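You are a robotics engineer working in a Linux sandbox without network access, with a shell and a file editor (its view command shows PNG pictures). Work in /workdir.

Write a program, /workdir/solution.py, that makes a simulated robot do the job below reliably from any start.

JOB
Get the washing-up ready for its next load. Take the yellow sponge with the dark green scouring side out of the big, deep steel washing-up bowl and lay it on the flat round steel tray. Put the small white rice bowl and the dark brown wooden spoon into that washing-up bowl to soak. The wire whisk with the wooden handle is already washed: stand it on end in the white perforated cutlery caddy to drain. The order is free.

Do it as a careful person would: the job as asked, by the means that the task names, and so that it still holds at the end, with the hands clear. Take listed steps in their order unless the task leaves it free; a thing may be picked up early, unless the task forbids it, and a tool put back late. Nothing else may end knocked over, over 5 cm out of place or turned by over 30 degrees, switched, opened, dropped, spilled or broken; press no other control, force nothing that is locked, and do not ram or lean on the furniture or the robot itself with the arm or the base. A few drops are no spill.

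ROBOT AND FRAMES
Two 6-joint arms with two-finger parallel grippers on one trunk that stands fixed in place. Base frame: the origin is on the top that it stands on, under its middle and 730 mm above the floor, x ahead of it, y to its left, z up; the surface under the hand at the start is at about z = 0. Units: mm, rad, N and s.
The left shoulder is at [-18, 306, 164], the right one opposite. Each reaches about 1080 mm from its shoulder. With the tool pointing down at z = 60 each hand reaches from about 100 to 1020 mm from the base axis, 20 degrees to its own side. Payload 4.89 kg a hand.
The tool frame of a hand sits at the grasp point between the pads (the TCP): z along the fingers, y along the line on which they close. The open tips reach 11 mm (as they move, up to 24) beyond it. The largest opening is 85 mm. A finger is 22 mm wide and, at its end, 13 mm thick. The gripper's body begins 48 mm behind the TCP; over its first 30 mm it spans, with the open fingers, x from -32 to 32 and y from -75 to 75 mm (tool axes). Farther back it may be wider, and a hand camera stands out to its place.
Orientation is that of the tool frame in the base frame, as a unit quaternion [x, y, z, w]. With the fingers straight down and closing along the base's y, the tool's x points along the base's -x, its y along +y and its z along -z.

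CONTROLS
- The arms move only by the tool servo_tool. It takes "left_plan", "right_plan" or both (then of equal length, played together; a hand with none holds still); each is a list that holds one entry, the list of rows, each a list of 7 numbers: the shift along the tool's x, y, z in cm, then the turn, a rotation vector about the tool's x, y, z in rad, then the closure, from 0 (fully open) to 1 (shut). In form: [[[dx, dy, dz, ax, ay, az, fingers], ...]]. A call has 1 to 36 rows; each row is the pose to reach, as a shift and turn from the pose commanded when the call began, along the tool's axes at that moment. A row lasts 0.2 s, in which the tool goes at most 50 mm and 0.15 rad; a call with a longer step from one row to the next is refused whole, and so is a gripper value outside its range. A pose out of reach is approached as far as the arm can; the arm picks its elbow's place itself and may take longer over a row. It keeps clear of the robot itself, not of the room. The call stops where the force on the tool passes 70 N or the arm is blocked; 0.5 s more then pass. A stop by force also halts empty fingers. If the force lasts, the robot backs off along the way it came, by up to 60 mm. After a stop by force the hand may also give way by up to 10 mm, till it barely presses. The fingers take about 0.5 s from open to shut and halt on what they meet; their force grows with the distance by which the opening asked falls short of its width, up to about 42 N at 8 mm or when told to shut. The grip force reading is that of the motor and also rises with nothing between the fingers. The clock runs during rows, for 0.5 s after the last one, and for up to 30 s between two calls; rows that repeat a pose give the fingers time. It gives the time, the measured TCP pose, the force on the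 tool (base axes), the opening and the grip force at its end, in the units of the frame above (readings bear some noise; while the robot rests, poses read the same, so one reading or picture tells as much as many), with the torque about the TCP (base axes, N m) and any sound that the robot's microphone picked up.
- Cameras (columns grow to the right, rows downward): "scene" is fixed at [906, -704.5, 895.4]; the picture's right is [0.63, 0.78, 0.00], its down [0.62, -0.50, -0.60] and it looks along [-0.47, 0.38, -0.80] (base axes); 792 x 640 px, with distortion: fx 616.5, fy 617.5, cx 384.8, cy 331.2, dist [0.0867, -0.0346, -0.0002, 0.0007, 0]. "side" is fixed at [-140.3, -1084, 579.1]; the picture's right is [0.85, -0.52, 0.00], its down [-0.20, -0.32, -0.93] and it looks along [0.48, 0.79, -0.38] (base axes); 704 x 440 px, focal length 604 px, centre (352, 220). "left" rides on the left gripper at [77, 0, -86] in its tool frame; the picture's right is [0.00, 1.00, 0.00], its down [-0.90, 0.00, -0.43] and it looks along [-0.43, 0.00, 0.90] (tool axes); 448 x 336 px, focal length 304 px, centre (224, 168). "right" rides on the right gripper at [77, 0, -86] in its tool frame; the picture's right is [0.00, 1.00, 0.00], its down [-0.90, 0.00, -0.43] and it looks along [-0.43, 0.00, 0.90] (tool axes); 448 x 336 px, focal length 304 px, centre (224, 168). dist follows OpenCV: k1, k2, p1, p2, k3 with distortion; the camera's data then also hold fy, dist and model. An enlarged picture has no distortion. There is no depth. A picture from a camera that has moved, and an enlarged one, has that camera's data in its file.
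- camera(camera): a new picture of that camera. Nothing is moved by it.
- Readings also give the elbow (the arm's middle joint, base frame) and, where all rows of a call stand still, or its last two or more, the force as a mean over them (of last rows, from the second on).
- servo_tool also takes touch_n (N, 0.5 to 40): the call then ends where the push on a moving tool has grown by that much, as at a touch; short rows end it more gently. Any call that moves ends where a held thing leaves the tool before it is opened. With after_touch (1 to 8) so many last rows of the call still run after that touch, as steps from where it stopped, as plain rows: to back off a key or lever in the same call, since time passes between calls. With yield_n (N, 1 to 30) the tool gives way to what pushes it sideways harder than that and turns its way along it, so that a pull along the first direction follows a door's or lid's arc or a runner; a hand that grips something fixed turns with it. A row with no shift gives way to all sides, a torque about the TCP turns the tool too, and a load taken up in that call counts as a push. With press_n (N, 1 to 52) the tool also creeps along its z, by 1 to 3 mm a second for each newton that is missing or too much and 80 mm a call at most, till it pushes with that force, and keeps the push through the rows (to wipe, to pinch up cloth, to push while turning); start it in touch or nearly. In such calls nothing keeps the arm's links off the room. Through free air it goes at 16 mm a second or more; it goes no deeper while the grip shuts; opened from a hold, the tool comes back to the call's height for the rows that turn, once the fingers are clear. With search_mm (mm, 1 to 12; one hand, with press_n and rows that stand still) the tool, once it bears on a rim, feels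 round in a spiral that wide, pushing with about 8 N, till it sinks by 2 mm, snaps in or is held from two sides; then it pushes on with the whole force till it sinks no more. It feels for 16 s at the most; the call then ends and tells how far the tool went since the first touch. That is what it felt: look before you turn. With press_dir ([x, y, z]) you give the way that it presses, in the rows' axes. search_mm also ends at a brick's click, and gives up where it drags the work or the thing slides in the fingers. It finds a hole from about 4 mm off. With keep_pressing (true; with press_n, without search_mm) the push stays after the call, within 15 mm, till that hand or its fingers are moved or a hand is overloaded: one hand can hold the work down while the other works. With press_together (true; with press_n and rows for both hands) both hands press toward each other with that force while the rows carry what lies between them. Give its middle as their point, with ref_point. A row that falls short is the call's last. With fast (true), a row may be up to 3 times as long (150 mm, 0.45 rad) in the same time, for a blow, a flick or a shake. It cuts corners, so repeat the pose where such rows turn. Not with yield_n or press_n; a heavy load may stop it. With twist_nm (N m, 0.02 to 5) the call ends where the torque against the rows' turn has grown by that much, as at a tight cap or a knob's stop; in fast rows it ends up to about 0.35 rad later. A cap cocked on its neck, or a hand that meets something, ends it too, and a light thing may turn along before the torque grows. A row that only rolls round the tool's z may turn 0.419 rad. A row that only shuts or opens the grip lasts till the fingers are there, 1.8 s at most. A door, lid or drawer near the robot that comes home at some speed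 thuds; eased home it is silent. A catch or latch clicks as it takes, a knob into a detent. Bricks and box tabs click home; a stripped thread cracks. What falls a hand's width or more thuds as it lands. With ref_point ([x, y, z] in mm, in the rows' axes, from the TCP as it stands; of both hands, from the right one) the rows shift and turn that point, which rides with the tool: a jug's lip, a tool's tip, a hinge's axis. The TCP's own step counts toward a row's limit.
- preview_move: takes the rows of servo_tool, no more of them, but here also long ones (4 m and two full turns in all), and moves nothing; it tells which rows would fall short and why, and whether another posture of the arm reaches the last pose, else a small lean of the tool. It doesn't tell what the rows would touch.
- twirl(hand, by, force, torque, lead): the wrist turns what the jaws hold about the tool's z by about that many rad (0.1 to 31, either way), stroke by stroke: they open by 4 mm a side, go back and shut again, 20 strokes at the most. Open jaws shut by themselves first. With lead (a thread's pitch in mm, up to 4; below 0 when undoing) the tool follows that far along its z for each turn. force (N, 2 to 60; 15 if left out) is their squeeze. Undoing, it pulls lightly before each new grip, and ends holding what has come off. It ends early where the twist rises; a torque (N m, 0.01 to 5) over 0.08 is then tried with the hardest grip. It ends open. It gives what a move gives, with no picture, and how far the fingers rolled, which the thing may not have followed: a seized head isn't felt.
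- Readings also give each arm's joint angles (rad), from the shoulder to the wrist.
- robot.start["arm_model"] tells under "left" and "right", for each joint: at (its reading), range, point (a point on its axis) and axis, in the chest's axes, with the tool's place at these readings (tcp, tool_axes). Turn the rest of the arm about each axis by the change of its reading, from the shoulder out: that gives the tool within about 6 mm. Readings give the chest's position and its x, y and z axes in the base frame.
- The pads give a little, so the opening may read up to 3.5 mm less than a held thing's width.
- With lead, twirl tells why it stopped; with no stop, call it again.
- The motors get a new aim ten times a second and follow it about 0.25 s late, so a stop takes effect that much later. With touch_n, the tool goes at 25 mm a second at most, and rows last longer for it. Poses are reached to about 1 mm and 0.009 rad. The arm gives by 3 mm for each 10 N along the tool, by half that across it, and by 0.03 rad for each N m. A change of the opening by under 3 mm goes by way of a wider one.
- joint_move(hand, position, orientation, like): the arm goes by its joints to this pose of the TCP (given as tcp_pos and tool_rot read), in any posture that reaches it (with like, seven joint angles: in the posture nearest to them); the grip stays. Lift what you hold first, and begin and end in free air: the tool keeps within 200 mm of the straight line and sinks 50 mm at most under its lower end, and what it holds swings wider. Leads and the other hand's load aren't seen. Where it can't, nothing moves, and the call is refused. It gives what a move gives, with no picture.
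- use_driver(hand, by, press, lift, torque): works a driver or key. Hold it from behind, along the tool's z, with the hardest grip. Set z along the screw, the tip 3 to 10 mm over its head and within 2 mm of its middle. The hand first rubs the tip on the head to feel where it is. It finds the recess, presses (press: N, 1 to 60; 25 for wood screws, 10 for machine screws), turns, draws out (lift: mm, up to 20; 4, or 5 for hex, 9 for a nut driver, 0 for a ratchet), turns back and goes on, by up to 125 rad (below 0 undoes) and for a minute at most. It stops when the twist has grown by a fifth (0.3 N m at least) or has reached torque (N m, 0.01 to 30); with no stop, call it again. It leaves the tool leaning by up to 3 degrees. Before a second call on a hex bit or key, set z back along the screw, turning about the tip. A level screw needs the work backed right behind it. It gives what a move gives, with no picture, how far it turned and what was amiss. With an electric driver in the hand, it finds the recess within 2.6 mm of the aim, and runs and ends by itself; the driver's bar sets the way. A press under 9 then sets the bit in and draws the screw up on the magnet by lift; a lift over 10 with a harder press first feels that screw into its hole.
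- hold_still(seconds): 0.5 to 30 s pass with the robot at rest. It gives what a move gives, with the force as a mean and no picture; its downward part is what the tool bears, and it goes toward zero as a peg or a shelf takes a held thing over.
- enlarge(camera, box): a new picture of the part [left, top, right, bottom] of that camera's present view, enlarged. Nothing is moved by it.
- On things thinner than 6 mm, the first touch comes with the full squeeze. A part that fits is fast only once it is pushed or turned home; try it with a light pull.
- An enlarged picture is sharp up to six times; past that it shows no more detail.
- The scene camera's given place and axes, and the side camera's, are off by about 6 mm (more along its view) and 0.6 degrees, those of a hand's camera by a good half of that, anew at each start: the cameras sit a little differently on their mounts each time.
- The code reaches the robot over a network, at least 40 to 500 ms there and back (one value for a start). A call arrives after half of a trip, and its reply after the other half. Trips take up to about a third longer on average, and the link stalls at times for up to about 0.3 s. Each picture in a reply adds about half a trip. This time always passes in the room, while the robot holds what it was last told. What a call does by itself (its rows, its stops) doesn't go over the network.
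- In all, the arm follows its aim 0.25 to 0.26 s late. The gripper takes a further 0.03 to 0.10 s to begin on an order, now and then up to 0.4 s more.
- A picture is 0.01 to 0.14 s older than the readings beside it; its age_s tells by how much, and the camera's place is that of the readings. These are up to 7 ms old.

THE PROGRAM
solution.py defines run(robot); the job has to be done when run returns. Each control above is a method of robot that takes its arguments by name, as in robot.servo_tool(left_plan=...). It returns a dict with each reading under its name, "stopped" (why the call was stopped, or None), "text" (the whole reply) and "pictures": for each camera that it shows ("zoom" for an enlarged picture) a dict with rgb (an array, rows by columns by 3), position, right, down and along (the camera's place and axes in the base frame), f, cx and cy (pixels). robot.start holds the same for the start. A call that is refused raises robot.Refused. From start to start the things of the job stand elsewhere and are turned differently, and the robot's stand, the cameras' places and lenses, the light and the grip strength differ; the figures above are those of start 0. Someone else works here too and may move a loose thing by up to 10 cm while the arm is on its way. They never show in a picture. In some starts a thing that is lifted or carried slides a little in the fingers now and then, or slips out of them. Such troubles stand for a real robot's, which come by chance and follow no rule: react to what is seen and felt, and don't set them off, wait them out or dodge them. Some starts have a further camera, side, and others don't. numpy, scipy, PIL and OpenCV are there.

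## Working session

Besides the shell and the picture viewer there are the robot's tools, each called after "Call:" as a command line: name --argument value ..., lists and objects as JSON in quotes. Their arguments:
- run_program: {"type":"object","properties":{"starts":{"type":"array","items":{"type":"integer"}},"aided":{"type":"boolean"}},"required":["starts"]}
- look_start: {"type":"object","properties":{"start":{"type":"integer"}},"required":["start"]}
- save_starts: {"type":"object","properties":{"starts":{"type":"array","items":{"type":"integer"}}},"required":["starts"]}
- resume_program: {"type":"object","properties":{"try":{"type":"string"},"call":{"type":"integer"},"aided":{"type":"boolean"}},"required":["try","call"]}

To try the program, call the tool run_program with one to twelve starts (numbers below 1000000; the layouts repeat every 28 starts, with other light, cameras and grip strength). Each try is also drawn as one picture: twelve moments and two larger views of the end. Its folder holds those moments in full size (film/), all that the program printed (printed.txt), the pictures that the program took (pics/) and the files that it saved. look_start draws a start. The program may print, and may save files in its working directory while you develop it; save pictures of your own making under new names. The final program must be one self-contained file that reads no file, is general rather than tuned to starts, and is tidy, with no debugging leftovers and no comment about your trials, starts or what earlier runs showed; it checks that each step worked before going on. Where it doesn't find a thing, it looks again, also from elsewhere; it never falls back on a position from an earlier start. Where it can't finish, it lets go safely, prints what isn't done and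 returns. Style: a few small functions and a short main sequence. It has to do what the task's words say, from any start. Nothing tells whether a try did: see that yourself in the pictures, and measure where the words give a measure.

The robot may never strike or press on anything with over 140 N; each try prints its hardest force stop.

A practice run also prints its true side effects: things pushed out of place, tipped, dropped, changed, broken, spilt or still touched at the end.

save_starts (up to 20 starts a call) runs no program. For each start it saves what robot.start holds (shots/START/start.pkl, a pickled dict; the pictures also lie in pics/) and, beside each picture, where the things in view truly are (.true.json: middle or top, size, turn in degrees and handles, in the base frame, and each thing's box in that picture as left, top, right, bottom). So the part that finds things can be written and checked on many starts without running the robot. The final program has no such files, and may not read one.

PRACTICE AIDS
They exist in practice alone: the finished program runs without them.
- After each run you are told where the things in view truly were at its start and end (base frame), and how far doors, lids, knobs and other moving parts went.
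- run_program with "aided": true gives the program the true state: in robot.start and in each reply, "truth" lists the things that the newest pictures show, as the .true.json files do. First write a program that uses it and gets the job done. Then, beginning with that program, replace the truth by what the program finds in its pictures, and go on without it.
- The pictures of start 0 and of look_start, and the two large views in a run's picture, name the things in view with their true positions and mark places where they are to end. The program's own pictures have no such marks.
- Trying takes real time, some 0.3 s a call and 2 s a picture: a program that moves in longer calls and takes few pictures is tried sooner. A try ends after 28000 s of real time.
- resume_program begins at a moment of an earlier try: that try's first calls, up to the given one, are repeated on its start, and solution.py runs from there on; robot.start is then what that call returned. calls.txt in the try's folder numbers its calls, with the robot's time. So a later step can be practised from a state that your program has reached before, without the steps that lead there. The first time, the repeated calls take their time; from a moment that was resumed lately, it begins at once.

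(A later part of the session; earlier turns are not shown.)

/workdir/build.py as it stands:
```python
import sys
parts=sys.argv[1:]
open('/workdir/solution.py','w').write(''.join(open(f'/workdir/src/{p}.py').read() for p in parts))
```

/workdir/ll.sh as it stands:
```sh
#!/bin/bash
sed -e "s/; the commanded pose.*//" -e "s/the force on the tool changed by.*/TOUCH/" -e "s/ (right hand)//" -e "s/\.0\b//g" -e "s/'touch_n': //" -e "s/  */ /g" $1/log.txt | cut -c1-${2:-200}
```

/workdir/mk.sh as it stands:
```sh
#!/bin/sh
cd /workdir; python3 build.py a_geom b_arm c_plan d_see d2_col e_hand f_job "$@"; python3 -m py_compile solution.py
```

Call:
run_program --starts '[0,4]' --aided true

```text
start 0: the program ran to its end; ended at 434 s after 144 calls; force stops 0; side effects: none; picture: runs/032_start0/film.png
truly, at the start (base frame, mm): scouring sponge middle [645.0, -521.0, 41.0]; round steel tray top [585.0, -200.0, 3.0], turned -90.0 degrees; rice bowl middle [65.0, -146.0, 31.0], turned -167.0 degrees; steel washing bowl top [595.0, -527.0, 3.0], turned -90.0 degrees; wooden eating spoon middle [255.0, -431.0, 4.0], turned 45.0 degrees; wire egg whisk middle [388.0, -246.0, 9.0], turned -90.0 degrees; cutlery caddy top [302.0, -214.0, 2.0], turned 67.0 degrees; lid middle [595.0, 255.0, 282.0], turned 90.0 degrees; measuring jug middle [500.0, 120.0, 73.0], turned 60.0 degrees; plastic cup middle [400.0, -750.0, 56.0], turned -90.0 degrees; steel washing bowl middle [595.0, -507.0, 69.0], turned -90.0 degrees; olive oil bottle middle [595.0, 255.0, 144.0], turned 90.0 degrees
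truly, at the end (base frame, mm): scouring sponge middle [554.0, -174.0, 24.0]; round steel tray top [556.0, -167.0, 3.0], turned -90.0 degrees; rice bowl middle [65.0, -146.0, 31.0], turned -167.0 degrees; steel washing bowl top [595.0, -527.0, 3.0], turned -90.0 degrees; wooden eating spoon middle [255.0, -431.0, 4.0], turned 45.0 degrees; wire egg whisk middle [388.0, -246.0, 9.0], turned -90.0 degrees; cutlery caddy top [302.0, -214.0, 2.0], turned 67.0 degrees; round steel tray middle [556.0, -167.0, 20.0], turned -90.0 degrees; cutlery caddy middle [304.0, -210.0, 54.0], turned 66.0 degrees; spray bottle trigger middle [198.0, 442.0, 225.0], turned to -0.0 degrees (shut 0.0, open 20.0); measuring jug middle [500.0, 120.0, 73.0], turned 60.0 degrees; steel washing bowl middle [595.0, -507.0, 69.0], turned -90.0 degrees; mug middle [780.0, 82.0, 48.0], turned -90.0 degrees; spray bottle middle [230.0, 460.0, 135.0], turned 30.0 degrees; lid middle [595.0, 255.0, 282.0], turned 90.0 degrees; olive oil bottle middle [595.0, 255.0, 144.0], turned 90.0 degrees
truly, parts that move: spray bottle trigger turns from 0 (shut) to 20 (open) degrees: -0 at the start, -0 to -0 on the way, -0 at the end

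start 4: the program ran to its end; ended at 403 s after 142 calls; force stops 0; side effects: none; picture: runs/032_start4/film.png
truly, at the start (base frame, mm): scouring sponge middle [645.0, -471.0, 41.0]; round steel tray top [605.0, -99.0, 3.0], turned -1.0 degrees; rice bowl middle [76.0, -248.0, 31.0], turned 82.0 degrees; steel washing bowl top [595.0, -477.0, 3.0], turned -90.0 degrees; wooden eating spoon middle [199.0, -315.0, 4.0], turned 92.0 degrees; wire egg whisk middle [358.0, -190.0, 9.0], turned -82.0 degrees; cutlery caddy top [294.0, -438.0, 2.0], turned 123.0 degrees; lid middle [595.0, 305.0, 282.0], turned 90.0 degrees; measuring jug middle [500.0, 170.0, 73.0], turned 60.0 degrees; steel washing bowl middle [595.0, -457.0, 69.0], turned -90.0 degrees; cutlery caddy middle [291.0, -434.0, 54.0], turned 122.0 degrees; round steel tray middle [605.0, -99.0, 20.0], turned -1.0 degrees; plastic cup middle [400.0, -700.0, 56.0], turned -90.0 degrees
truly, at the end (base frame, mm): scouring sponge middle [595.0, -95.0, 24.0]; round steel tray top [597.0, -93.0, 3.0], turned -1.0 degrees; rice bowl middle [76.0, -248.0, 31.0], turned 82.0 degrees; steel washing bowl top [595.0, -477.0, 3.0], turned -90.0 degrees; wooden eating spoon middle [199.0, -315.0, 4.0], turned 92.0 degrees; wire egg whisk middle [358.0, -190.0, 9.0], turned -82.0 degrees; cutlery caddy top [294.0, -438.0, 2.0], turned 123.0 degrees; round steel tray middle [597.0, -93.0, 20.0], turned -1.0 degrees; spray bottle trigger middle [198.0, 492.0, 225.0], turned to -0.0 degrees (shut 0.0, open 20.0); measuring jug middle [500.0, 170.0, 73.0], turned 60.0 degrees; mug middle [780.0, 132.0, 48.0], turned -90.0 degrees; lid middle [595.0, 305.0, 282.0], turned 90.0 degrees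; olive oil bottle middle [595.0, 305.0, 144.0], turned 90.0 degrees; spray bottle middle [230.0, 510.0, 135.0], turned 30.0 degrees; steel washing bowl middle [595.0, -457.0, 69.0], turned -90.0 degrees
truly, parts that move: spray bottle trigger turns from 0 (shut) to 20 (open) degrees: -0 at the start, -0 to -0 on the way, -0 at the end
```

```bash
cd /workdir && for s in 0 4; do echo -- $s; ./ll.sh runs/032_start$s 220 | grep -E "TRIAL|PLAN|see tray|see sponge|TOUCH|left the" | sed -n '/TRIAL done/,$p' | cut -c1-150; done
```

```text
-- 0
TRIAL done after 1
 see tray 1.6 [586, -202, 0] yaw 0
 see sponge 9.4 [595, -215, 24] yaw 45
 see sponge 2.3 [598, -211, 24] yaw 45
 see sponge 10.2 [606, -568, 24] yaw 177
TRIAL across 58 yaw 180 flat True basin centre in sponge axes [ 13. 17. -57.]
 see tray 1.7 [578, -192, 0] yaw 0
 see sponge 11.1 [604, -568, 24] yaw 177
 PLAN plan_carry sponge 21 ([0, -6, -3], 85, 'skew', 0, 11, 'tilt', 8, [576, -190, 23]) 0.6s
 see sponge 1.5 [611, -569, 24] yaw -3
 208.2 17 {2} [575.8, -189.9, 28.4] F [-0.7, 0.9, 0] gap 56.4 5.1 stopped in row 6: TOUCH
 see tray 2 [576, -194, 0] yaw 0
 see sponge 7.7 [571, -200, 24] yaw 46
TRIAL done after 1
 see tray 1.9 [576, -194, 0] yaw 0
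 see sponge 13.9 [572, -199, 24] yaw 46
 see sponge 2.3 [575, -195, 24] yaw -135
 236.3 9 {3} [578, -197.6, 28.4] F [0.3, -0.6, 1.2] gap 85.3 0.2 stopped in row 5: TOUCH
 258.6 35 {4} [596.9, -572.3, 33.4] F [1, -1, 3] gap 56.5 4.1 stopped in row 35: TOUCH
 see sponge 8 [602, -577, 24] yaw -2
TRIAL across 68 yaw 180 flat True basin centre in sponge axes [-8. 17. 67.]
 see tray 1.8 [566, -182, 0] yaw 0
 see sponge 8.2 [600, -577, 24] yaw 178
 PLAN plan_carry sponge 27 ([0, -5, -5], 85, 'skew', 0, 17, 'tilt', 16, [562, -178, 22]) 0.5s
 see sponge 1.7 [593, -577, 24] yaw -1
 294.1 8 {3} [594.1, -572.5, 28.3] F [-0.2, -0.3, 0.7] gap 85.2 0 stopped in row 4: TOUCH
 312.2 19 {2} [562.3, -178.8, 33.3] F [-0.4, -1.5, 1.9] gap 56.4 4.5 stopped in row 4: TOUCH
 see tray 2 [566, -182, 0] yaw 0
 see sponge 8.5 [569, -179, 24] yaw -135
TRIAL done after 1
 see tray 1.9 [566, -182, 0] yaw 0
 see sponge 8.7 [569, -179, 24] yaw 45
 see sponge 2.2 [573, -174, 24] yaw 45
 345.2 8 {3} [576.8, -178.1, 28] F [-0.1, -0.1, 0.3] gap 85.2 0.1 stopped in row 5: TOUCH
 364.9 35 {4} [646.9, -561.3, 33.9] F [0.1, 0.5, 2.7] gap 56.3 4.1 stopped in row 35: TOUCH
 see sponge 9.1 [656, -560, 24] yaw 39
TRIAL across 76 yaw 225 flat True basin centre in sponge axes [-14. 17. 77.]
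 see tray 1.8 [556, -170, 0] yaw 0
 see sponge 8.2 [656, -561, 24] yaw -141
 PLAN plan_carry sponge 57 ([12, -5, -5], 85, 'skew', 0, 48, 'tilt', 16, [548, -180, 22]) 0.6s
 see sponge 2.6 [661, -558, 24] yaw 40
 404.8 8 {3} [648.5, -560.8, 28.2] F [-0.2, 0.3, -1] gap 85.2 0 stopped in row 4: TOUCH
 423.2 19 {2} [547.9, -179.6, 33.4] F [2.1, -0.6, 1.9] gap 56.4 4.6 stopped in row 3: TOUCH
 see tray 1.9 [558, -170, 0] yaw 0
 see sponge 6.9 [554, -176, 24] yaw -106
TRIAL done after 1
-- 4
TRIAL done after 1
 see tray 1.7 [610, -100, 0] yaw 0
 see sponge 7.2 [634, -97, 24] yaw 106
 see sponge 2.2 [629, -93, 24] yaw -73
 see sponge 6.3 [645, -493, 24] yaw 44
TRIAL across 58 yaw 225 flat True basin centre in sponge axes [-14. 17. 56.]
 see tray 2.7 [600, -98, 0] yaw 0
 see sponge 7.7 [644, -493, 24] yaw 45
 PLAN plan_carry sponge 21 ([0, -6, 3], 85, 'skew', 0, 10, 'tilt', 8, [597, -98, 23]) 0.6s
 see sponge 1.5 [638, -499, 24] yaw 44
 188.7 18 {2} [597.5, -97.6, 28.4] F [-0.8, -0.5, 0.8] gap 56.5 5.1 stopped in row 7: TOUCH
 see tray 2.1 [598, -98, 0] yaw 0
 see sponge 8.6 [599, -88, 24] yaw 91
TRIAL done after 1
 see tray 2.2 [598, -100, 0] yaw 0
 see sponge 9.1 [600, -90, 24] yaw 90
 see sponge 2.4 [599, -89, 24] yaw -90
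 219.2 8 {3} [604.8, -88.9, 28.2] F [-0.3, -0.7, 0.7] gap 85.1 0.1 stopped in row 3: TOUCH
 238.6 35 {4} [658.6, -461.8, 34.3] F [-0.3, -0.3, 3.2] gap 55.4 4.8 stopped in row 35: TOUCH
 see sponge 15.2 [663, -452, 24] yaw -91
TRIAL across 68 yaw 270 flat True basin centre in sponge axes [ 11. 17. -67.]
 see tray 1.8 [586, -96, 0] yaw 0
 see sponge 11.8 [662, -454, 24] yaw -91
 PLAN plan_carry sponge 26 ([0, -5, -5], 85, 'skew', 0, 17, 'tilt', 16, [582, -99, 22]) 0.5s
 see sponge 2.1 [663, -464, 24] yaw 89
 272.2 8 {3} [656.9, -464.3, 28.6] F [1.3, 0.3, 0.6] gap 85.4 0 stopped in row 5: TOUCH
 290.1 18 {2} [580.5, -98.3, 33.6] F [1.5, 0.2, 1.8] gap 56.2 4.8 stopped in row 2: TOUCH
 see tray 2.1 [584, -98, 0] yaw 0
 see sponge 7.8 [580, -87, 24] yaw -60
TRIAL done after 1
 see tray 2.2 [584, -100, 0] yaw 0
 see sponge 6.1 [581, -88, 24] yaw -60
 see sponge 2 [585, -92, 24] yaw 120
 316.6 8 {3} [581.7, -95.1, 28.3] F [-0.3, -0.4, -0.1] gap 85.2 0.1 stopped in row 3: TOUCH
 337.5 35 {4} [545, -513.3, 33.4] F [-0.3, -0.4, 2.4] gap 56.7 4.6 stopped in row 35: TOUCH
 see sponge 11.9 [547, -518, 24] yaw 137
TRIAL across 76 yaw 135 flat True basin centre in sponge axes [ 3. 17. -75.]
 see tray 1.9 [602, -94, 0] yaw 0
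 see sponge 7.6 [546, -518, 24] yaw -44
 PLAN plan_carry sponge 49 ([-0, -5, 5], 85, 'skew', 0, 34, 'tilt', 16, [601, -89, 22]) 0.5s
 see sponge 1.9 [550, -522, 24] yaw -44
 374.5 7 {3} [554, -518, 28.5] F [-0.2, -0.1, 0.9] gap 85.1 0 stopped in row 3: TOUCH
 392.7 19 {2} [600.6, -87.9, 33.3] F [-0.4, -0.9, 2] gap 56.4 4.3 stopped in row 3: TOUCH
 see tray 2 [600, -96, 0] yaw 0
 see sponge 8.1 [596, -95, 24] yaw 17
TRIAL done after 1
```

```bash
cd /workdir && ./mk.sh shim_log; grep -n "camera" runs/029_start45/calls.txt | sed -n 28,31p; grep -n "camera" runs/029_start4/calls.txt | sed -n 22,26p; grep -n "camera" runs/029_start33/calls.txt | sed -n 35,36p; ./ll.sh runs/029_start4 | grep -A6 "PIC 24"
```

```text
92:92 292.3 s camera
94:94 298.2 s camera
96:96 302.8 s camera
99:99 335.5 s camera
59:59 156.2 s camera
62:62 186.8 s camera
70:70 204.0 s camera
72:72 210.8 s camera
75:75 237.8 s camera
131:131 357.1 s camera
133:133 361.3 s camera
 PIC 24 [ 600. -453. 447.] mount [-5 2 2]
 see basin 2 [594, -458, 0] yaw 0
 see sponge 1.6 [638, -394, 24] yaw 165
== locate spoon
 210.6 17 [210.3, -286.8, 213.5] F [-0.2, 0.1, 0] gap 85.3 0.1 
 PIC 25 [ 200. -316. 324.] mount [-5 2 2]
 see caddy 1.3 [296, -436, 0] yaw 36
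```

Call:
resume_program --try "029_start2" --call 90 --aided true

```text
start 2: the program ran to its end; ended at 650 s after 132 calls; force stops 0; side effects: none; picture: runs/033_start2/film.png
truly, at the start (base frame, mm): scouring sponge middle [645.0, -421.0, 41.0]; round steel tray top [585.0, -100.0, 3.0], turned -90.0 degrees; rice bowl middle [100.0, -242.0, 31.0], turned -72.0 degrees; steel washing bowl top [595.0, -427.0, 3.0], turned -90.0 degrees; wooden eating spoon middle [300.0, -130.0, 4.0], turned -90.0 degrees; wire egg whisk middle [366.0, -67.0, 9.0], turned 95.0 degrees; cutlery caddy top [365.0, -339.0, 2.0], turned 77.0 degrees; steel washing bowl middle [595.0, -407.0, 69.0], turned -90.0 degrees; plastic cup middle [400.0, -650.0, 56.0], turned -90.0 degrees; cutlery caddy middle [366.0, -334.0, 54.0], turned 76.0 degrees; measuring jug middle [500.0, 220.0, 73.0], turned 60.0 degrees; round steel tray middle [585.0, -100.0, 20.0], turned -90.0 degrees
truly, at the end (base frame, mm): scouring sponge middle [598.0, -107.0, 24.0]; round steel tray top [585.0, -100.0, 3.0], turned -90.0 degrees; rice bowl middle [611.0, -414.0, 35.0], turned -32.0 degrees; steel washing bowl top [595.0, -427.0, 3.0], turned -90.0 degrees; wooden eating spoon middle [581.0, -385.0, 8.0], turned -136.0 degrees; wire egg whisk middle [444.0, -96.0, 9.0], turned 82.0 degrees; cutlery caddy top [365.0, -339.0, 2.0], turned 77.0 degrees; cutlery caddy middle [366.0, -334.0, 54.0], turned 76.0 degrees; round steel tray middle [585.0, -100.0, 20.0], turned -90.0 degrees; spray bottle middle [230.0, 560.0, 135.0], turned 30.0 degrees
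whisk: there is no room to move the whisk
whisk: there is no room to move the whisk
whisk: there is no room to move the whisk
whisk: there is no room to move the whisk
whisk: there is no room to move the whisk
whisk: there is no room to move the whisk
whisk: there is no room to move the whisk
whisk: there is no room to move the whisk
whisk: there is no room to move the whisk
whisk: there is no room to move the whisk
whisk: there is no room to move the whisk
Not done: whisk
```

```bash
cd /workdir && ./ll.sh runs/033_start2 200 | sed -n '/== advance whisk/,$p' | grep -v "see \(basin\|caddy\|bowl\)" | cut -c1-170 | head -44;  ./ll.sh runs/033_start2 200 | grep "see tray" | sort | uniq -c
```

```text
== advance whisk 0
== locate caddy
 429.6 11 [346.1, -318.3, 259.1] F [-0.6, 0.1, 0.9] gap 85.2 0.1 
 PIC 19 [ 368. -345. 370.] mount [ 2 1 -1]
== locate whisk
 433.6 9 [407.9, -144.5, 226.8] F [1.1, 0.3, -1.1] gap 85.2 0.1 
 PIC 20 [ 436. -162. 338.] mount [ 2 1 -1]
 see tray 1.7 [586, -104, 0] yaw 0
 see whisk 10 [435, -153, 8] yaw 86
 PLAN plan_drag whisk 165 ([17, 0, -0], 28, 'skew', 0, 100, 'tilt', 18, [341, -135, 25]) 5.4s
== drag whisk
 445.9 22 [417.9, -174.5, 195.4] F [-0.1, -0.6, -0.6] gap 28.2 0.1 
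 451.1 22 [430.4, -197.2, 193.9] F [-0.5, -0.3, 0] gap 28.2 0 
 456.4 23 {4} [431.4, -195.6, 80.2] F [0.4, -1.1, 0.3] gap 28.2 0.1 
== confirm whisk
 PIC 21 [ 436. -151. 186.] mount [ 2 1 -1]
 see whisk 3.2 [434, -151, 8] yaw 86
 459.7 10 {4} [432.3, -195.6, 34.9] F [-0.8, -0.2, 0.2] gap 28.2 0 
 461.4 13 {3} [431.3, -196.1, 30.8] F [0.2, 0.3, 0.6] gap 28.2 0.1 stopped in row 5: TOUCH
 462.6 2 [431.5, -196, 31.7] F [0.3, -1.2, 0.7] gap 28.2 0.1 
 464.1 3 [432.2, -196.8, 36.7] F [-0.9, -3.9, 13.7] gap 4.3 16.8 
 465.4 1 {4} [432.1, -196.6, 37] F [0.2, -0.8, 0.7] gap 0.1 10.5 stopped in row 1: TOUCH
 466.4 22 {6} [430, -194.1, 37.2] F [-0.4, 0.2, 0.3] gap 0.1 15.5 stopped in row 2: the held thing left the tool
== recover
 468 3 [430, -194, 37.2] F [-1.2, -0.1, 0.1] gap 28 0.1 
 470.5 9 [430.6, -196.5, 193.5] F [0.2, 0.1, -0.2] gap 28 0 
== advance whisk 1
== locate caddy
 473.6 10 [346.7, -366.1, 256.2] F [0.7, -0.2, 0.2] gap 85.3 0 
 PIC 22 [ 369. -343. 367.] mount [ 2 1 -1]
 see whisk 3 [437, -151, 8] yaw 84
== locate whisk
 479.7 20 [383.7, -116.7, 223.2] F [0.2, 0.2, 0.8] gap 85.3 0 
 PIC 23 [319. -80. 310.] mount [ 2 1 -1]
 see tray 1.6 [580, -100, 0] yaw 0
 see whisk 27.6 [436, -142, 8] yaw 83
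 PLAN plan_drag whisk inf None 5.2s
 PLAN plan_carry whisk inf None 0.1s
!! RETRY in advance there is no room to move the whisk
== recover
 487.6 3 [383.2, -119.2, 242] F [-0.9, -0.3, -0.4] gap 85.3 0 
== advance whisk 2
== locate caddy
 490.6 11 [388.7, -363.4, 261.1] F [-0.1, -1.1, -0.8] gap 85.3 0 
      5  see tray 1.2 [580, -102, 0] yaw 0
      5  see tray 1.3 [580, -102, 0] yaw 0
      1  see tray 1.4 [588, -102, 0] yaw 0
      1  see tray 1.6 [580, -100, 0] yaw 0
      1  see tray 1.7 [586, -104, 0] yaw 0
      1  see tray 1.7 [588, -104, 0] yaw 0
      1  see tray 1.8 [590, -104, 0] yaw 0
      1  see tray 2.2 [588, -104, 0] yaw 0
```

```bash
cd /workdir; ls; wc -l src/*.py
```

```text
__pycache__
bplan.py
build.py
colshow.py
colsum.py
coltest.py
data.py
dev.py
drawhard.py
ed.py
hard.pkl
hard2.pkl
hard2.py
hard3.py
hard4.py
hardcases.py
lk.py
ll.sh
mk.sh
mont.py
movetest.py
neartest.py
old
pics
pl.sh
plantest.py
pt.py
rimtest.py
runs
seesum.py
seetest.py
shots
sm.sh
solution.py
src
start0
summ.py
summ2.py
wh.sh
why.sh
wplan.py
wplan2.py
  139 src/a_geom.py
  175 src/b_arm.py
  193 src/c_plan.py
  160 src/d2_col.py
  119 src/d_see.py
   52 src/e_hand.py
   17 src/exp.py
   37 src/exp_prev.py
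  256 src/f_job.py
   11 src/shim_drop.py
   28 src/shim_flat.py
   38 src/shim_log.py
   50 src/shim_phys.py
   35 src/shim_press.py
   12 src/shim_swing.py
   53 src/shim_truth.py
   22 src/shim_watch.py
    3 src/shim_whisk.py
 1400 total
```

```bash
cd /workdir; cat src/a_geom.py src/b_arm.py
```

```text
"""Get the washing-up ready: sponge onto the tray, spoon and rice bowl into the basin, whisk into the caddy.

The right hand does the work. It finds each thing in its pictures, chooses a grasp and a resting place that keep
the arm clear of everything else, and looks again afterwards. Units are mm, rad and N; poses are 4 x 4 matrices.
"""
from collections import Counter, namedtuple
from contextlib import suppress
from functools import cache, cached_property
from itertools import product

import cv2
import numpy as np
from scipy.fft import fft2, ifft2
from scipy.optimize import approx_fprime, least_squares
from scipy.spatial.transform import Rotation

X, Y, Z = np.eye(3)
DESTINATION = {'sponge': 'tray', 'spoon': 'basin', 'bowl': 'basin', 'whisk': 'caddy'}
BYSTANDERS = ('jug', 'cup')


class Retry(Exception):
    """A step did not go as planned; the things have to be looked at again."""


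class NotFound(Retry):
    """A thing does not show anywhere in the area of the job."""


# ---------------------------------------------------------------- geometry

def frame(origin, x=X, z=Z):
    """The pose at origin with this z axis and its x axis as near to x as can be."""
    z = unit(z)
    y = unit(np.cross(z, x))
    pose = np.eye(4)
    pose[:3] = np.column_stack([np.cross(y, z), y, z, origin])
    return pose


def shift(x=0.0, y=0.0, z=0.0):
    pose = np.eye(4)
    pose[:3, 3] = x, y, z
    return pose


def turn(axis, degrees):
    pose = np.eye(4)
    pose[:3, :3] = cv2.Rodrigues(axis * np.radians(degrees))[0]
    return pose


def length(v):
    return np.sqrt(dot(v, v))


def unit(v):
    return v / (length(v)[..., None] + 1e-12)


def dot(a, b):
    return np.einsum('...i,...i', a, b)


def placed(pose, points):
    """Points given in a pose's axes (or in those of many poses), in the base frame."""
    return points @ np.swapaxes(pose[..., :3, :3], -1, -2) + pose[..., None, :3, 3]


def segment_distance(points, a, b):
    along = np.clip(dot(points - a, b - a) / dot(b - a, b - a), 0, 1)
    return length(points - a - along[..., None] * (b - a))


def circle(radius, count, z=0.0):
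    angle = np.linspace(0, 2 * np.pi, count, endpoint=False)
    return np.column_stack([radius * np.cos(angle), radius * np.sin(angle), np.full(count, z)])


# ---------------------------------------------------------------- the shapes of the things

# Each shape is a profile of (radius, z) swept round the z axis, or round a core of half these sizes in x and y.
# Vessels stand on their z = 0 and leave out their floors. The fitting may be anywhere on the basin's wall; the
# caddy's ledge makes room for its hook, the jug's for its handle. The spoon and the whisk run along z from the end
# of the handle, with x up; the standing whisk may lean any way. The sponge runs along x and is green toward -y.
PROFILES = {
    'basin': [(129, 3), (152, 139), (167, 139), (167, 130), (156, 128), (131, 3)],
    'fitting': [(110, 20), (110, 72), (126, 72)],
    'tray': [(122, 12), (142, 41), (149, 41), (135, 12)],
    'caddy': [(3, 3), (4, 107), (18, 107), (10, 103), (7, 3)],
    'bowl': [(30, 0), (33, 9), (50, 24), (62, 44), (68, 61), (63, 61), (46, 27)],
    'jug': [(45, 0), (62, 40), (100, 50), (100, 146), (0, 146)],
    'cup': [(38, 0), (48, 114), (0, 114)],
    'spoon': [(5, 0), (4, 150), (13, 168), (13, 186), (4, 200)],
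    'whisk': [(7, 0), (9, 45), (7, 85), (3, 86), (3, 104), (10, 140), (9, 178)],
    'standing whisk': [(30, 107), (60, 165), (40, 182), (0, 184)],
    'sponge': [(-4, -36), (12, -36), (12, 36), (-4, 36)],
}
CORES = {'caddy': (30, 30), 'sponge': (46, 4)}
BORDER = 250


@cache
def distance_table(name):
    drawing = np.ones((3 * BORDER, 3 * BORDER), np.uint8)
    cv2.polylines(drawing, [np.array(PROFILES[name], np.int32) + BORDER], False, 0)
    return cv2.distanceTransform(drawing, cv2.DIST_L2, cv2.DIST_MASK_PRECISE)


def radius_round(points, core):
    out = np.abs(points) - core
    return length(np.maximum(out, 0)) + np.minimum(np.maximum(out[..., 0], out[..., 1]), 0)


def distance_to(name, pose, points):
    """How far points are from the surface of a thing."""
    local = (points - pose[:3, 3]) @ pose[:3, :3]
    radius = radius_round(local[..., :2], CORES.get(name, 0))
    row, column = (np.clip(value + BORDER + 0.5, 0, 3 * BORDER - 1).astype(int) for value in (local[..., 2], radius))
    return distance_table(name)[row, column]


def stands(whisk):
    return abs(whisk[2, 2]) > 0.7


def lies_flat(sponge):
    return abs(sponge[2, 1]) > 0.7


@cache
def balls_of(name):
    """Balls (x, y, z, radius) that cover a thing that can be carried."""
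    radius, z = np.transpose(PROFILES[name])
    if name == 'bowl':
        return np.array([(*point, 4) for r, h in zip(radius[1:5], z[1:5]) for point in circle(r - 3, 20, h - 3)])
    if name == 'sponge':
        return np.array([(x, 0, h, 15) for x, h in product(range(-44, 45, 22), (-22, 0, 22))])
    return np.array([(0, 0, h, np.interp(h, z, radius)) for h in np.linspace(5, z[-1] - 7, 22)])


# ---------------------------------------------------------------- the right arm and the room it needs

SHOULDER = np.array([60.0, -420.0, 164.0])
UPPER_ARM, FOREARM, SIDEWAYS, WRIST, HAND = 425.0, 392.0, 134.0, 100.0, 242.0
JOINT_LOW = np.array([-2.0, -0.85, 0.35, -1.05, 0.45, -2.95])
JOINT_HIGH = np.array([2.4, 1.85, 2.78, 4.6, 2.7, 2.95])
MAST = [(0 * Z, 35 * Z, 56), (95 * (Z - X), 95 * Z + 55 * X, 40), (100 * Z, 1000 * Z - 210 * X, 24)]
COMPASS = circle(1, 16)
NO_LOAD = np.zeros((0, 4))


def headings(angle):
    zero = np.zeros_like(angle)
    return np.stack([np.cos(angle), np.sin(angle), zero], -1), np.stack([-np.sin(angle), np.cos(angle), zero], -1)


def joints_of(poses):
    """The six joint angles for tool poses, elbow up; NaN where a pose is out of reach."""
    x, z = poses[..., :3, 0], poses[..., :3, 2]
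    wrist = poses[..., :3, 3] - HAND * z - SHOULDER
    with np.errstate(invalid='ignore'):
        pan = np.arctan2(wrist[..., 1], wrist[..., 0]) - np.arcsin(SIDEWAYS / length(wrist[..., :2]))
        ahead, side = headings(pan)
        link = unit(np.cross(z, side))
        out, up = dot(wrist - WRIST * link, ahead), (wrist - WRIST * link)[..., 2]
        bend = np.arccos((out ** 2 + up ** 2 - UPPER_ARM ** 2 - FOREARM ** 2) / (2 * UPPER_ARM * FOREARM))
        lift = np.arctan2(out, up) - np.arctan2(FOREARM * np.sin(bend), UPPER_ARM + FOREARM * np.cos(bend))
        pitch = lift + bend - np.arctan2(-link[..., 2], dot(link, ahead))
        roll = np.arctan2(dot(x, np.cross(link, z)), -dot(x, link))
        return np.stack([pan, lift, bend, pitch, np.arccos(dot(z, side)), roll], -1)


def skeleton(joints):
    """For rows of joint angles: the shoulder's axis, the elbow, the forearm's end, the wrist link and the tool."""
    lift, bend, pitch, swing, roll = joints.T[1:, :, None]
    ahead, side = headings(joints[:, 0])
    elbow = SHOULDER + UPPER_ARM * (np.sin(lift) * ahead + np.cos(lift) * Z)
    end = elbow + FOREARM * (np.sin(lift + bend) * ahead + np.cos(lift + bend) * Z)
    link = np.cos(lift + bend - pitch) * ahead - np.sin(lift + bend - pitch) * Z
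    z = np.cos(swing) * side + np.sin(swing) * np.cross(side, link)
    x = np.sin(roll) * np.cross(link, z) - np.cos(roll) * link
    tool = np.tile(np.eye(4), (len(joints), 1, 1))
    tool[:, :3] = np.stack([x, np.cross(z, x), z, end + SIDEWAYS * side + WRIST * link + HAND * z], -1)
    return side, elbow, end, link, tool


def own_links(side, elbow):
    """The arm's base, shoulder and upper arm as (end, end, radius)."""
    return [(SHOULDER * (1, 1, 0), SHOULDER, 75), (SHOULDER, SHOULDER + 145 * side, 65),
            (SHOULDER + 138 * side, elbow + 138 * side, 55)]


def tip_reach(gap):
    """How far the fingertips stand beyond the TCP at this opening."""
    return np.sqrt(57 ** 2 - (gap / 2 - 5) ** 2) - 33


@cache
def hand_balls(gap):
    """Balls (x, y, z, radius) in the tool's axes that cover the hand; the first twelve are the pads."""
    tip = tip_reach(gap)
    pads = [(x, s * (gap / 2 + 6.5), tip - back, 6.5) for s, x, back in product((-1, 1), (-5, 5), (6, 18, 30))]
    knuckles = [(0, s * (gap / 2 + 17), tip - 52, 15) for s in (-1, 1)]
    links = [(x, s * (69 - k), -43 - 9 * k, 8) for s, x, k in product((-1, 1), (-6, 6), range(6))]
    body = [(0, 0, -72, 27), (0, -18, -82, 28), (0, 18, -82, 28), (0, 0, -95, 37), (0, -48, -88, 14), (0, 48, -88, 14),
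            (-42, 0, -100, 24), (81, 0, -101, 23), (55, 0, -118, 15)]
    wrist = [(0, 0, -back, 42 if back < 200 else 47) for back in range(122, 273, 25)]
    return np.array(pads + knuckles + links + body + wrist)


def straight(a, b, step=40.0):
    """Poses from a (left out) to b along a line, in steps that a row may take."""
    twist = Rotation.from_matrix(a[:3, :3].T @ b[:3, :3]).as_rotvec()
    count = int(max(length(b[:3, 3] - a[:3, 3]) / step, length(twist) / 0.12)) + 1
    share = np.linspace(0, 1, count + 1)[1:, None]
    poses = np.tile(np.eye(4), (count, 1, 1))
    poses[:, :3, :3] = a[:3, :3] @ Rotation.from_rotvec(share * twist).as_matrix()
    poses[:, :3, 3] = a[:3, 3] + share * (b[:3, 3] - a[:3, 3])
    return poses


def swung(a, b):
    """Poses from a (left out) to b with the joints turning evenly, in steps that a row may take."""
    ends = joints_of(np.array([a, b]))
    if np.isnan(ends).any():
        return straight(a, b)
    poses = skeleton(np.linspace(*ends, 301))[-1]
    turns = Rotation.from_matrix(np.swapaxes(poses[:-1, :3, :3], 1, 2) @ poses[1:, :3, :3]).magnitude()
    rows = np.cumsum(np.maximum(length(np.diff(poses[:, :3, 3], axis=0)) / 36, turns / 0.11))
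    return poses[1:][np.minimum(np.searchsorted(rows, np.linspace(0, rows[-1], int(rows[-1]) + 2)[1:]), 299)]


def tucked(pose):
    """The pose with the same heading of the arm in which the hand hangs close to the shoulder."""
    pan, *_, roll = joints_of(pose)
    return skeleton(np.array([[pan, -0.7, 2.1, 1.4, np.pi / 2, roll]]))[-1][0]


def lowest(poses, load=NO_LOAD):
    """The height of the lowest point of the hand and its load."""
    balls = np.vstack([hand_balls(40), load])
    return (placed(poses, balls[:, :3])[..., 2] - balls[:, 3]).min(axis=-1)


class Room:
    """What the arm has to keep clear of: the things, save the one that it is handling, and the robot itself."""

    def __init__(self, things, handled=None):
        self.things = {'standing whisk' if name == 'whisk' and stands(pose) else name: pose
                       for name, pose in things.items() if name != handled}
        if 'basin' in self.things and handled != 'sponge':
            self.things['fitting'] = things['basin']
        extents = [COMPASS @ SHOULDER + 100, COMPASS @ Z + 50]
        for name, pose in things.items():
            radius, z = np.transpose(PROFILES[name])
            if name not in BYSTANDERS:
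                extents += list(placed(pose, np.outer(z, Z)) @ COMPASS.T + radius[:, None] + max(CORES.get(name, [0])))
        self.extent = np.max(extents, axis=0)
        self.middle = 2 * (self.extent @ COMPASS)[:2] / len(COMPASS)

    def clutter_height(self, points):
        """How high other things may stand: the farther outside the area that the job's things take up, the higher."""
        outside = (points @ COMPASS.T - self.extent).max(axis=-1)
        return np.interp(outside, (40, 100, 180, 260), (0, 130, 150, 300))

    def clearance(self, points):
        """How far each of these points is from the nearest thing, up to 99."""
        distances = [distance_to(name, pose, points) for name, pose in self.things.items()]
        return np.min([np.full(points.shape[:-1], 99), *distances], axis=0)

    def hides(self, points, eye):
        """For each of these points, whether a thing stands between it and the eye (or each of many eyes)."""
        return self.clearance(np.linspace(points, eye + 0 * points, 70)[4:]).min(axis=0) < 5

    def margins(self, poses, gap, load):
        """For each tool pose, the free distances of the arm and of its load (balls in the tool's axes) from each
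        thing, from the table and from the robot; -99 where the pose is out of reach."""
        joints = joints_of(poses.reshape(-1, 4, 4))
        reached = np.all((joints > JOINT_LOW) & (joints < JOINT_HIGH), axis=1)
        side, elbow, end, link, tool = (part[:, None] for part in skeleton(joints[reached]))
        hand, steps = hand_balls(gap), np.linspace(0, 1, 5)[:, None]
        arm = np.concatenate([placed(tool[:, 0], hand[:, :3]), end + (175 * steps - 20) * side,
                              end + SIDEWAYS * side + (80 * steps - 30) * link], axis=1)
        radii, fore = np.r_[hand[:, 3], np.full(10, 47)], len(hand) - 4
        margins = [(arm[..., 2] - radii - self.clutter_height(arm))[:, 12:],
                   segment_distance(arm[:, :fore], elbow, end) - radii[:fore] - 55,
                   segment_distance(elbow + steps * (end - elbow), *MAST[-1][:2]) - 100]
        margins += [distance_to(name, pose, SHOULDER + 150 * side) - 52 for name, pose in self.things.items()]
        for points, sizes, respect in ((arm, radii, 22), (placed(tool[:, 0], load[:, :3]), load[:, 3], 0)):
            margins += [distance_to(name, pose, points) - sizes for name, pose in self.things.items()]
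            margins += [segment_distance(points, a, b) - sizes - radius - respect for a, b, radius in own_links(side, elbow)]
            margins += [segment_distance(points, a, b) - sizes - radius for a, b, radius in MAST]
        free = np.full((len(joints), len(margins)), -99.0)
        free[reached] = np.column_stack([margin.min(axis=1, initial=99) for margin in margins])
        return free.reshape(*poses.shape[:-2], -1)

    def cost(self, path, gap, load=NO_LOAD):
        """What it costs to pass things so closely along a path of poses (or of stacks of poses)."""
        free = self.margins(np.asarray(path), gap, load).min(axis=0)
        return np.where(free < 2, np.inf, np.interp(free, (2, 6, 10, 14, 18), (85, 29, 13, 3, 0))).sum(axis=-1)

    def route(self, start, goal, gap, load=NO_LOAD):
        """The lowest clear way between two poses in free air."""
        detours = [], [frame((480, -330, 380), -X, -Z)], [tucked(start), tucked(goal)]
        rises = sorted(product((0, 50, 110, 200), repeat=2), key=sum)
        needed = np.minimum(self.margins(np.array([start, goal]), gap, load).min(axis=0) - 4, 12)
        floor = min(lowest(start, load), lowest(goal, load), 200) - 15
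        for detour, (up, down) in product(detours, rises):
            stops = [shift(z=up) @ start, *detour, shift(z=down) @ goal]
            way = np.concatenate([straight(start, stops[0]), *map(swung, stops, stops[1:]), straight(stops[-1], goal)])
            if np.all(self.margins(way, gap, load) >= needed) and lowest(way, load).min() > floor:
                return way
        raise Retry('no clear way for the arm')
```

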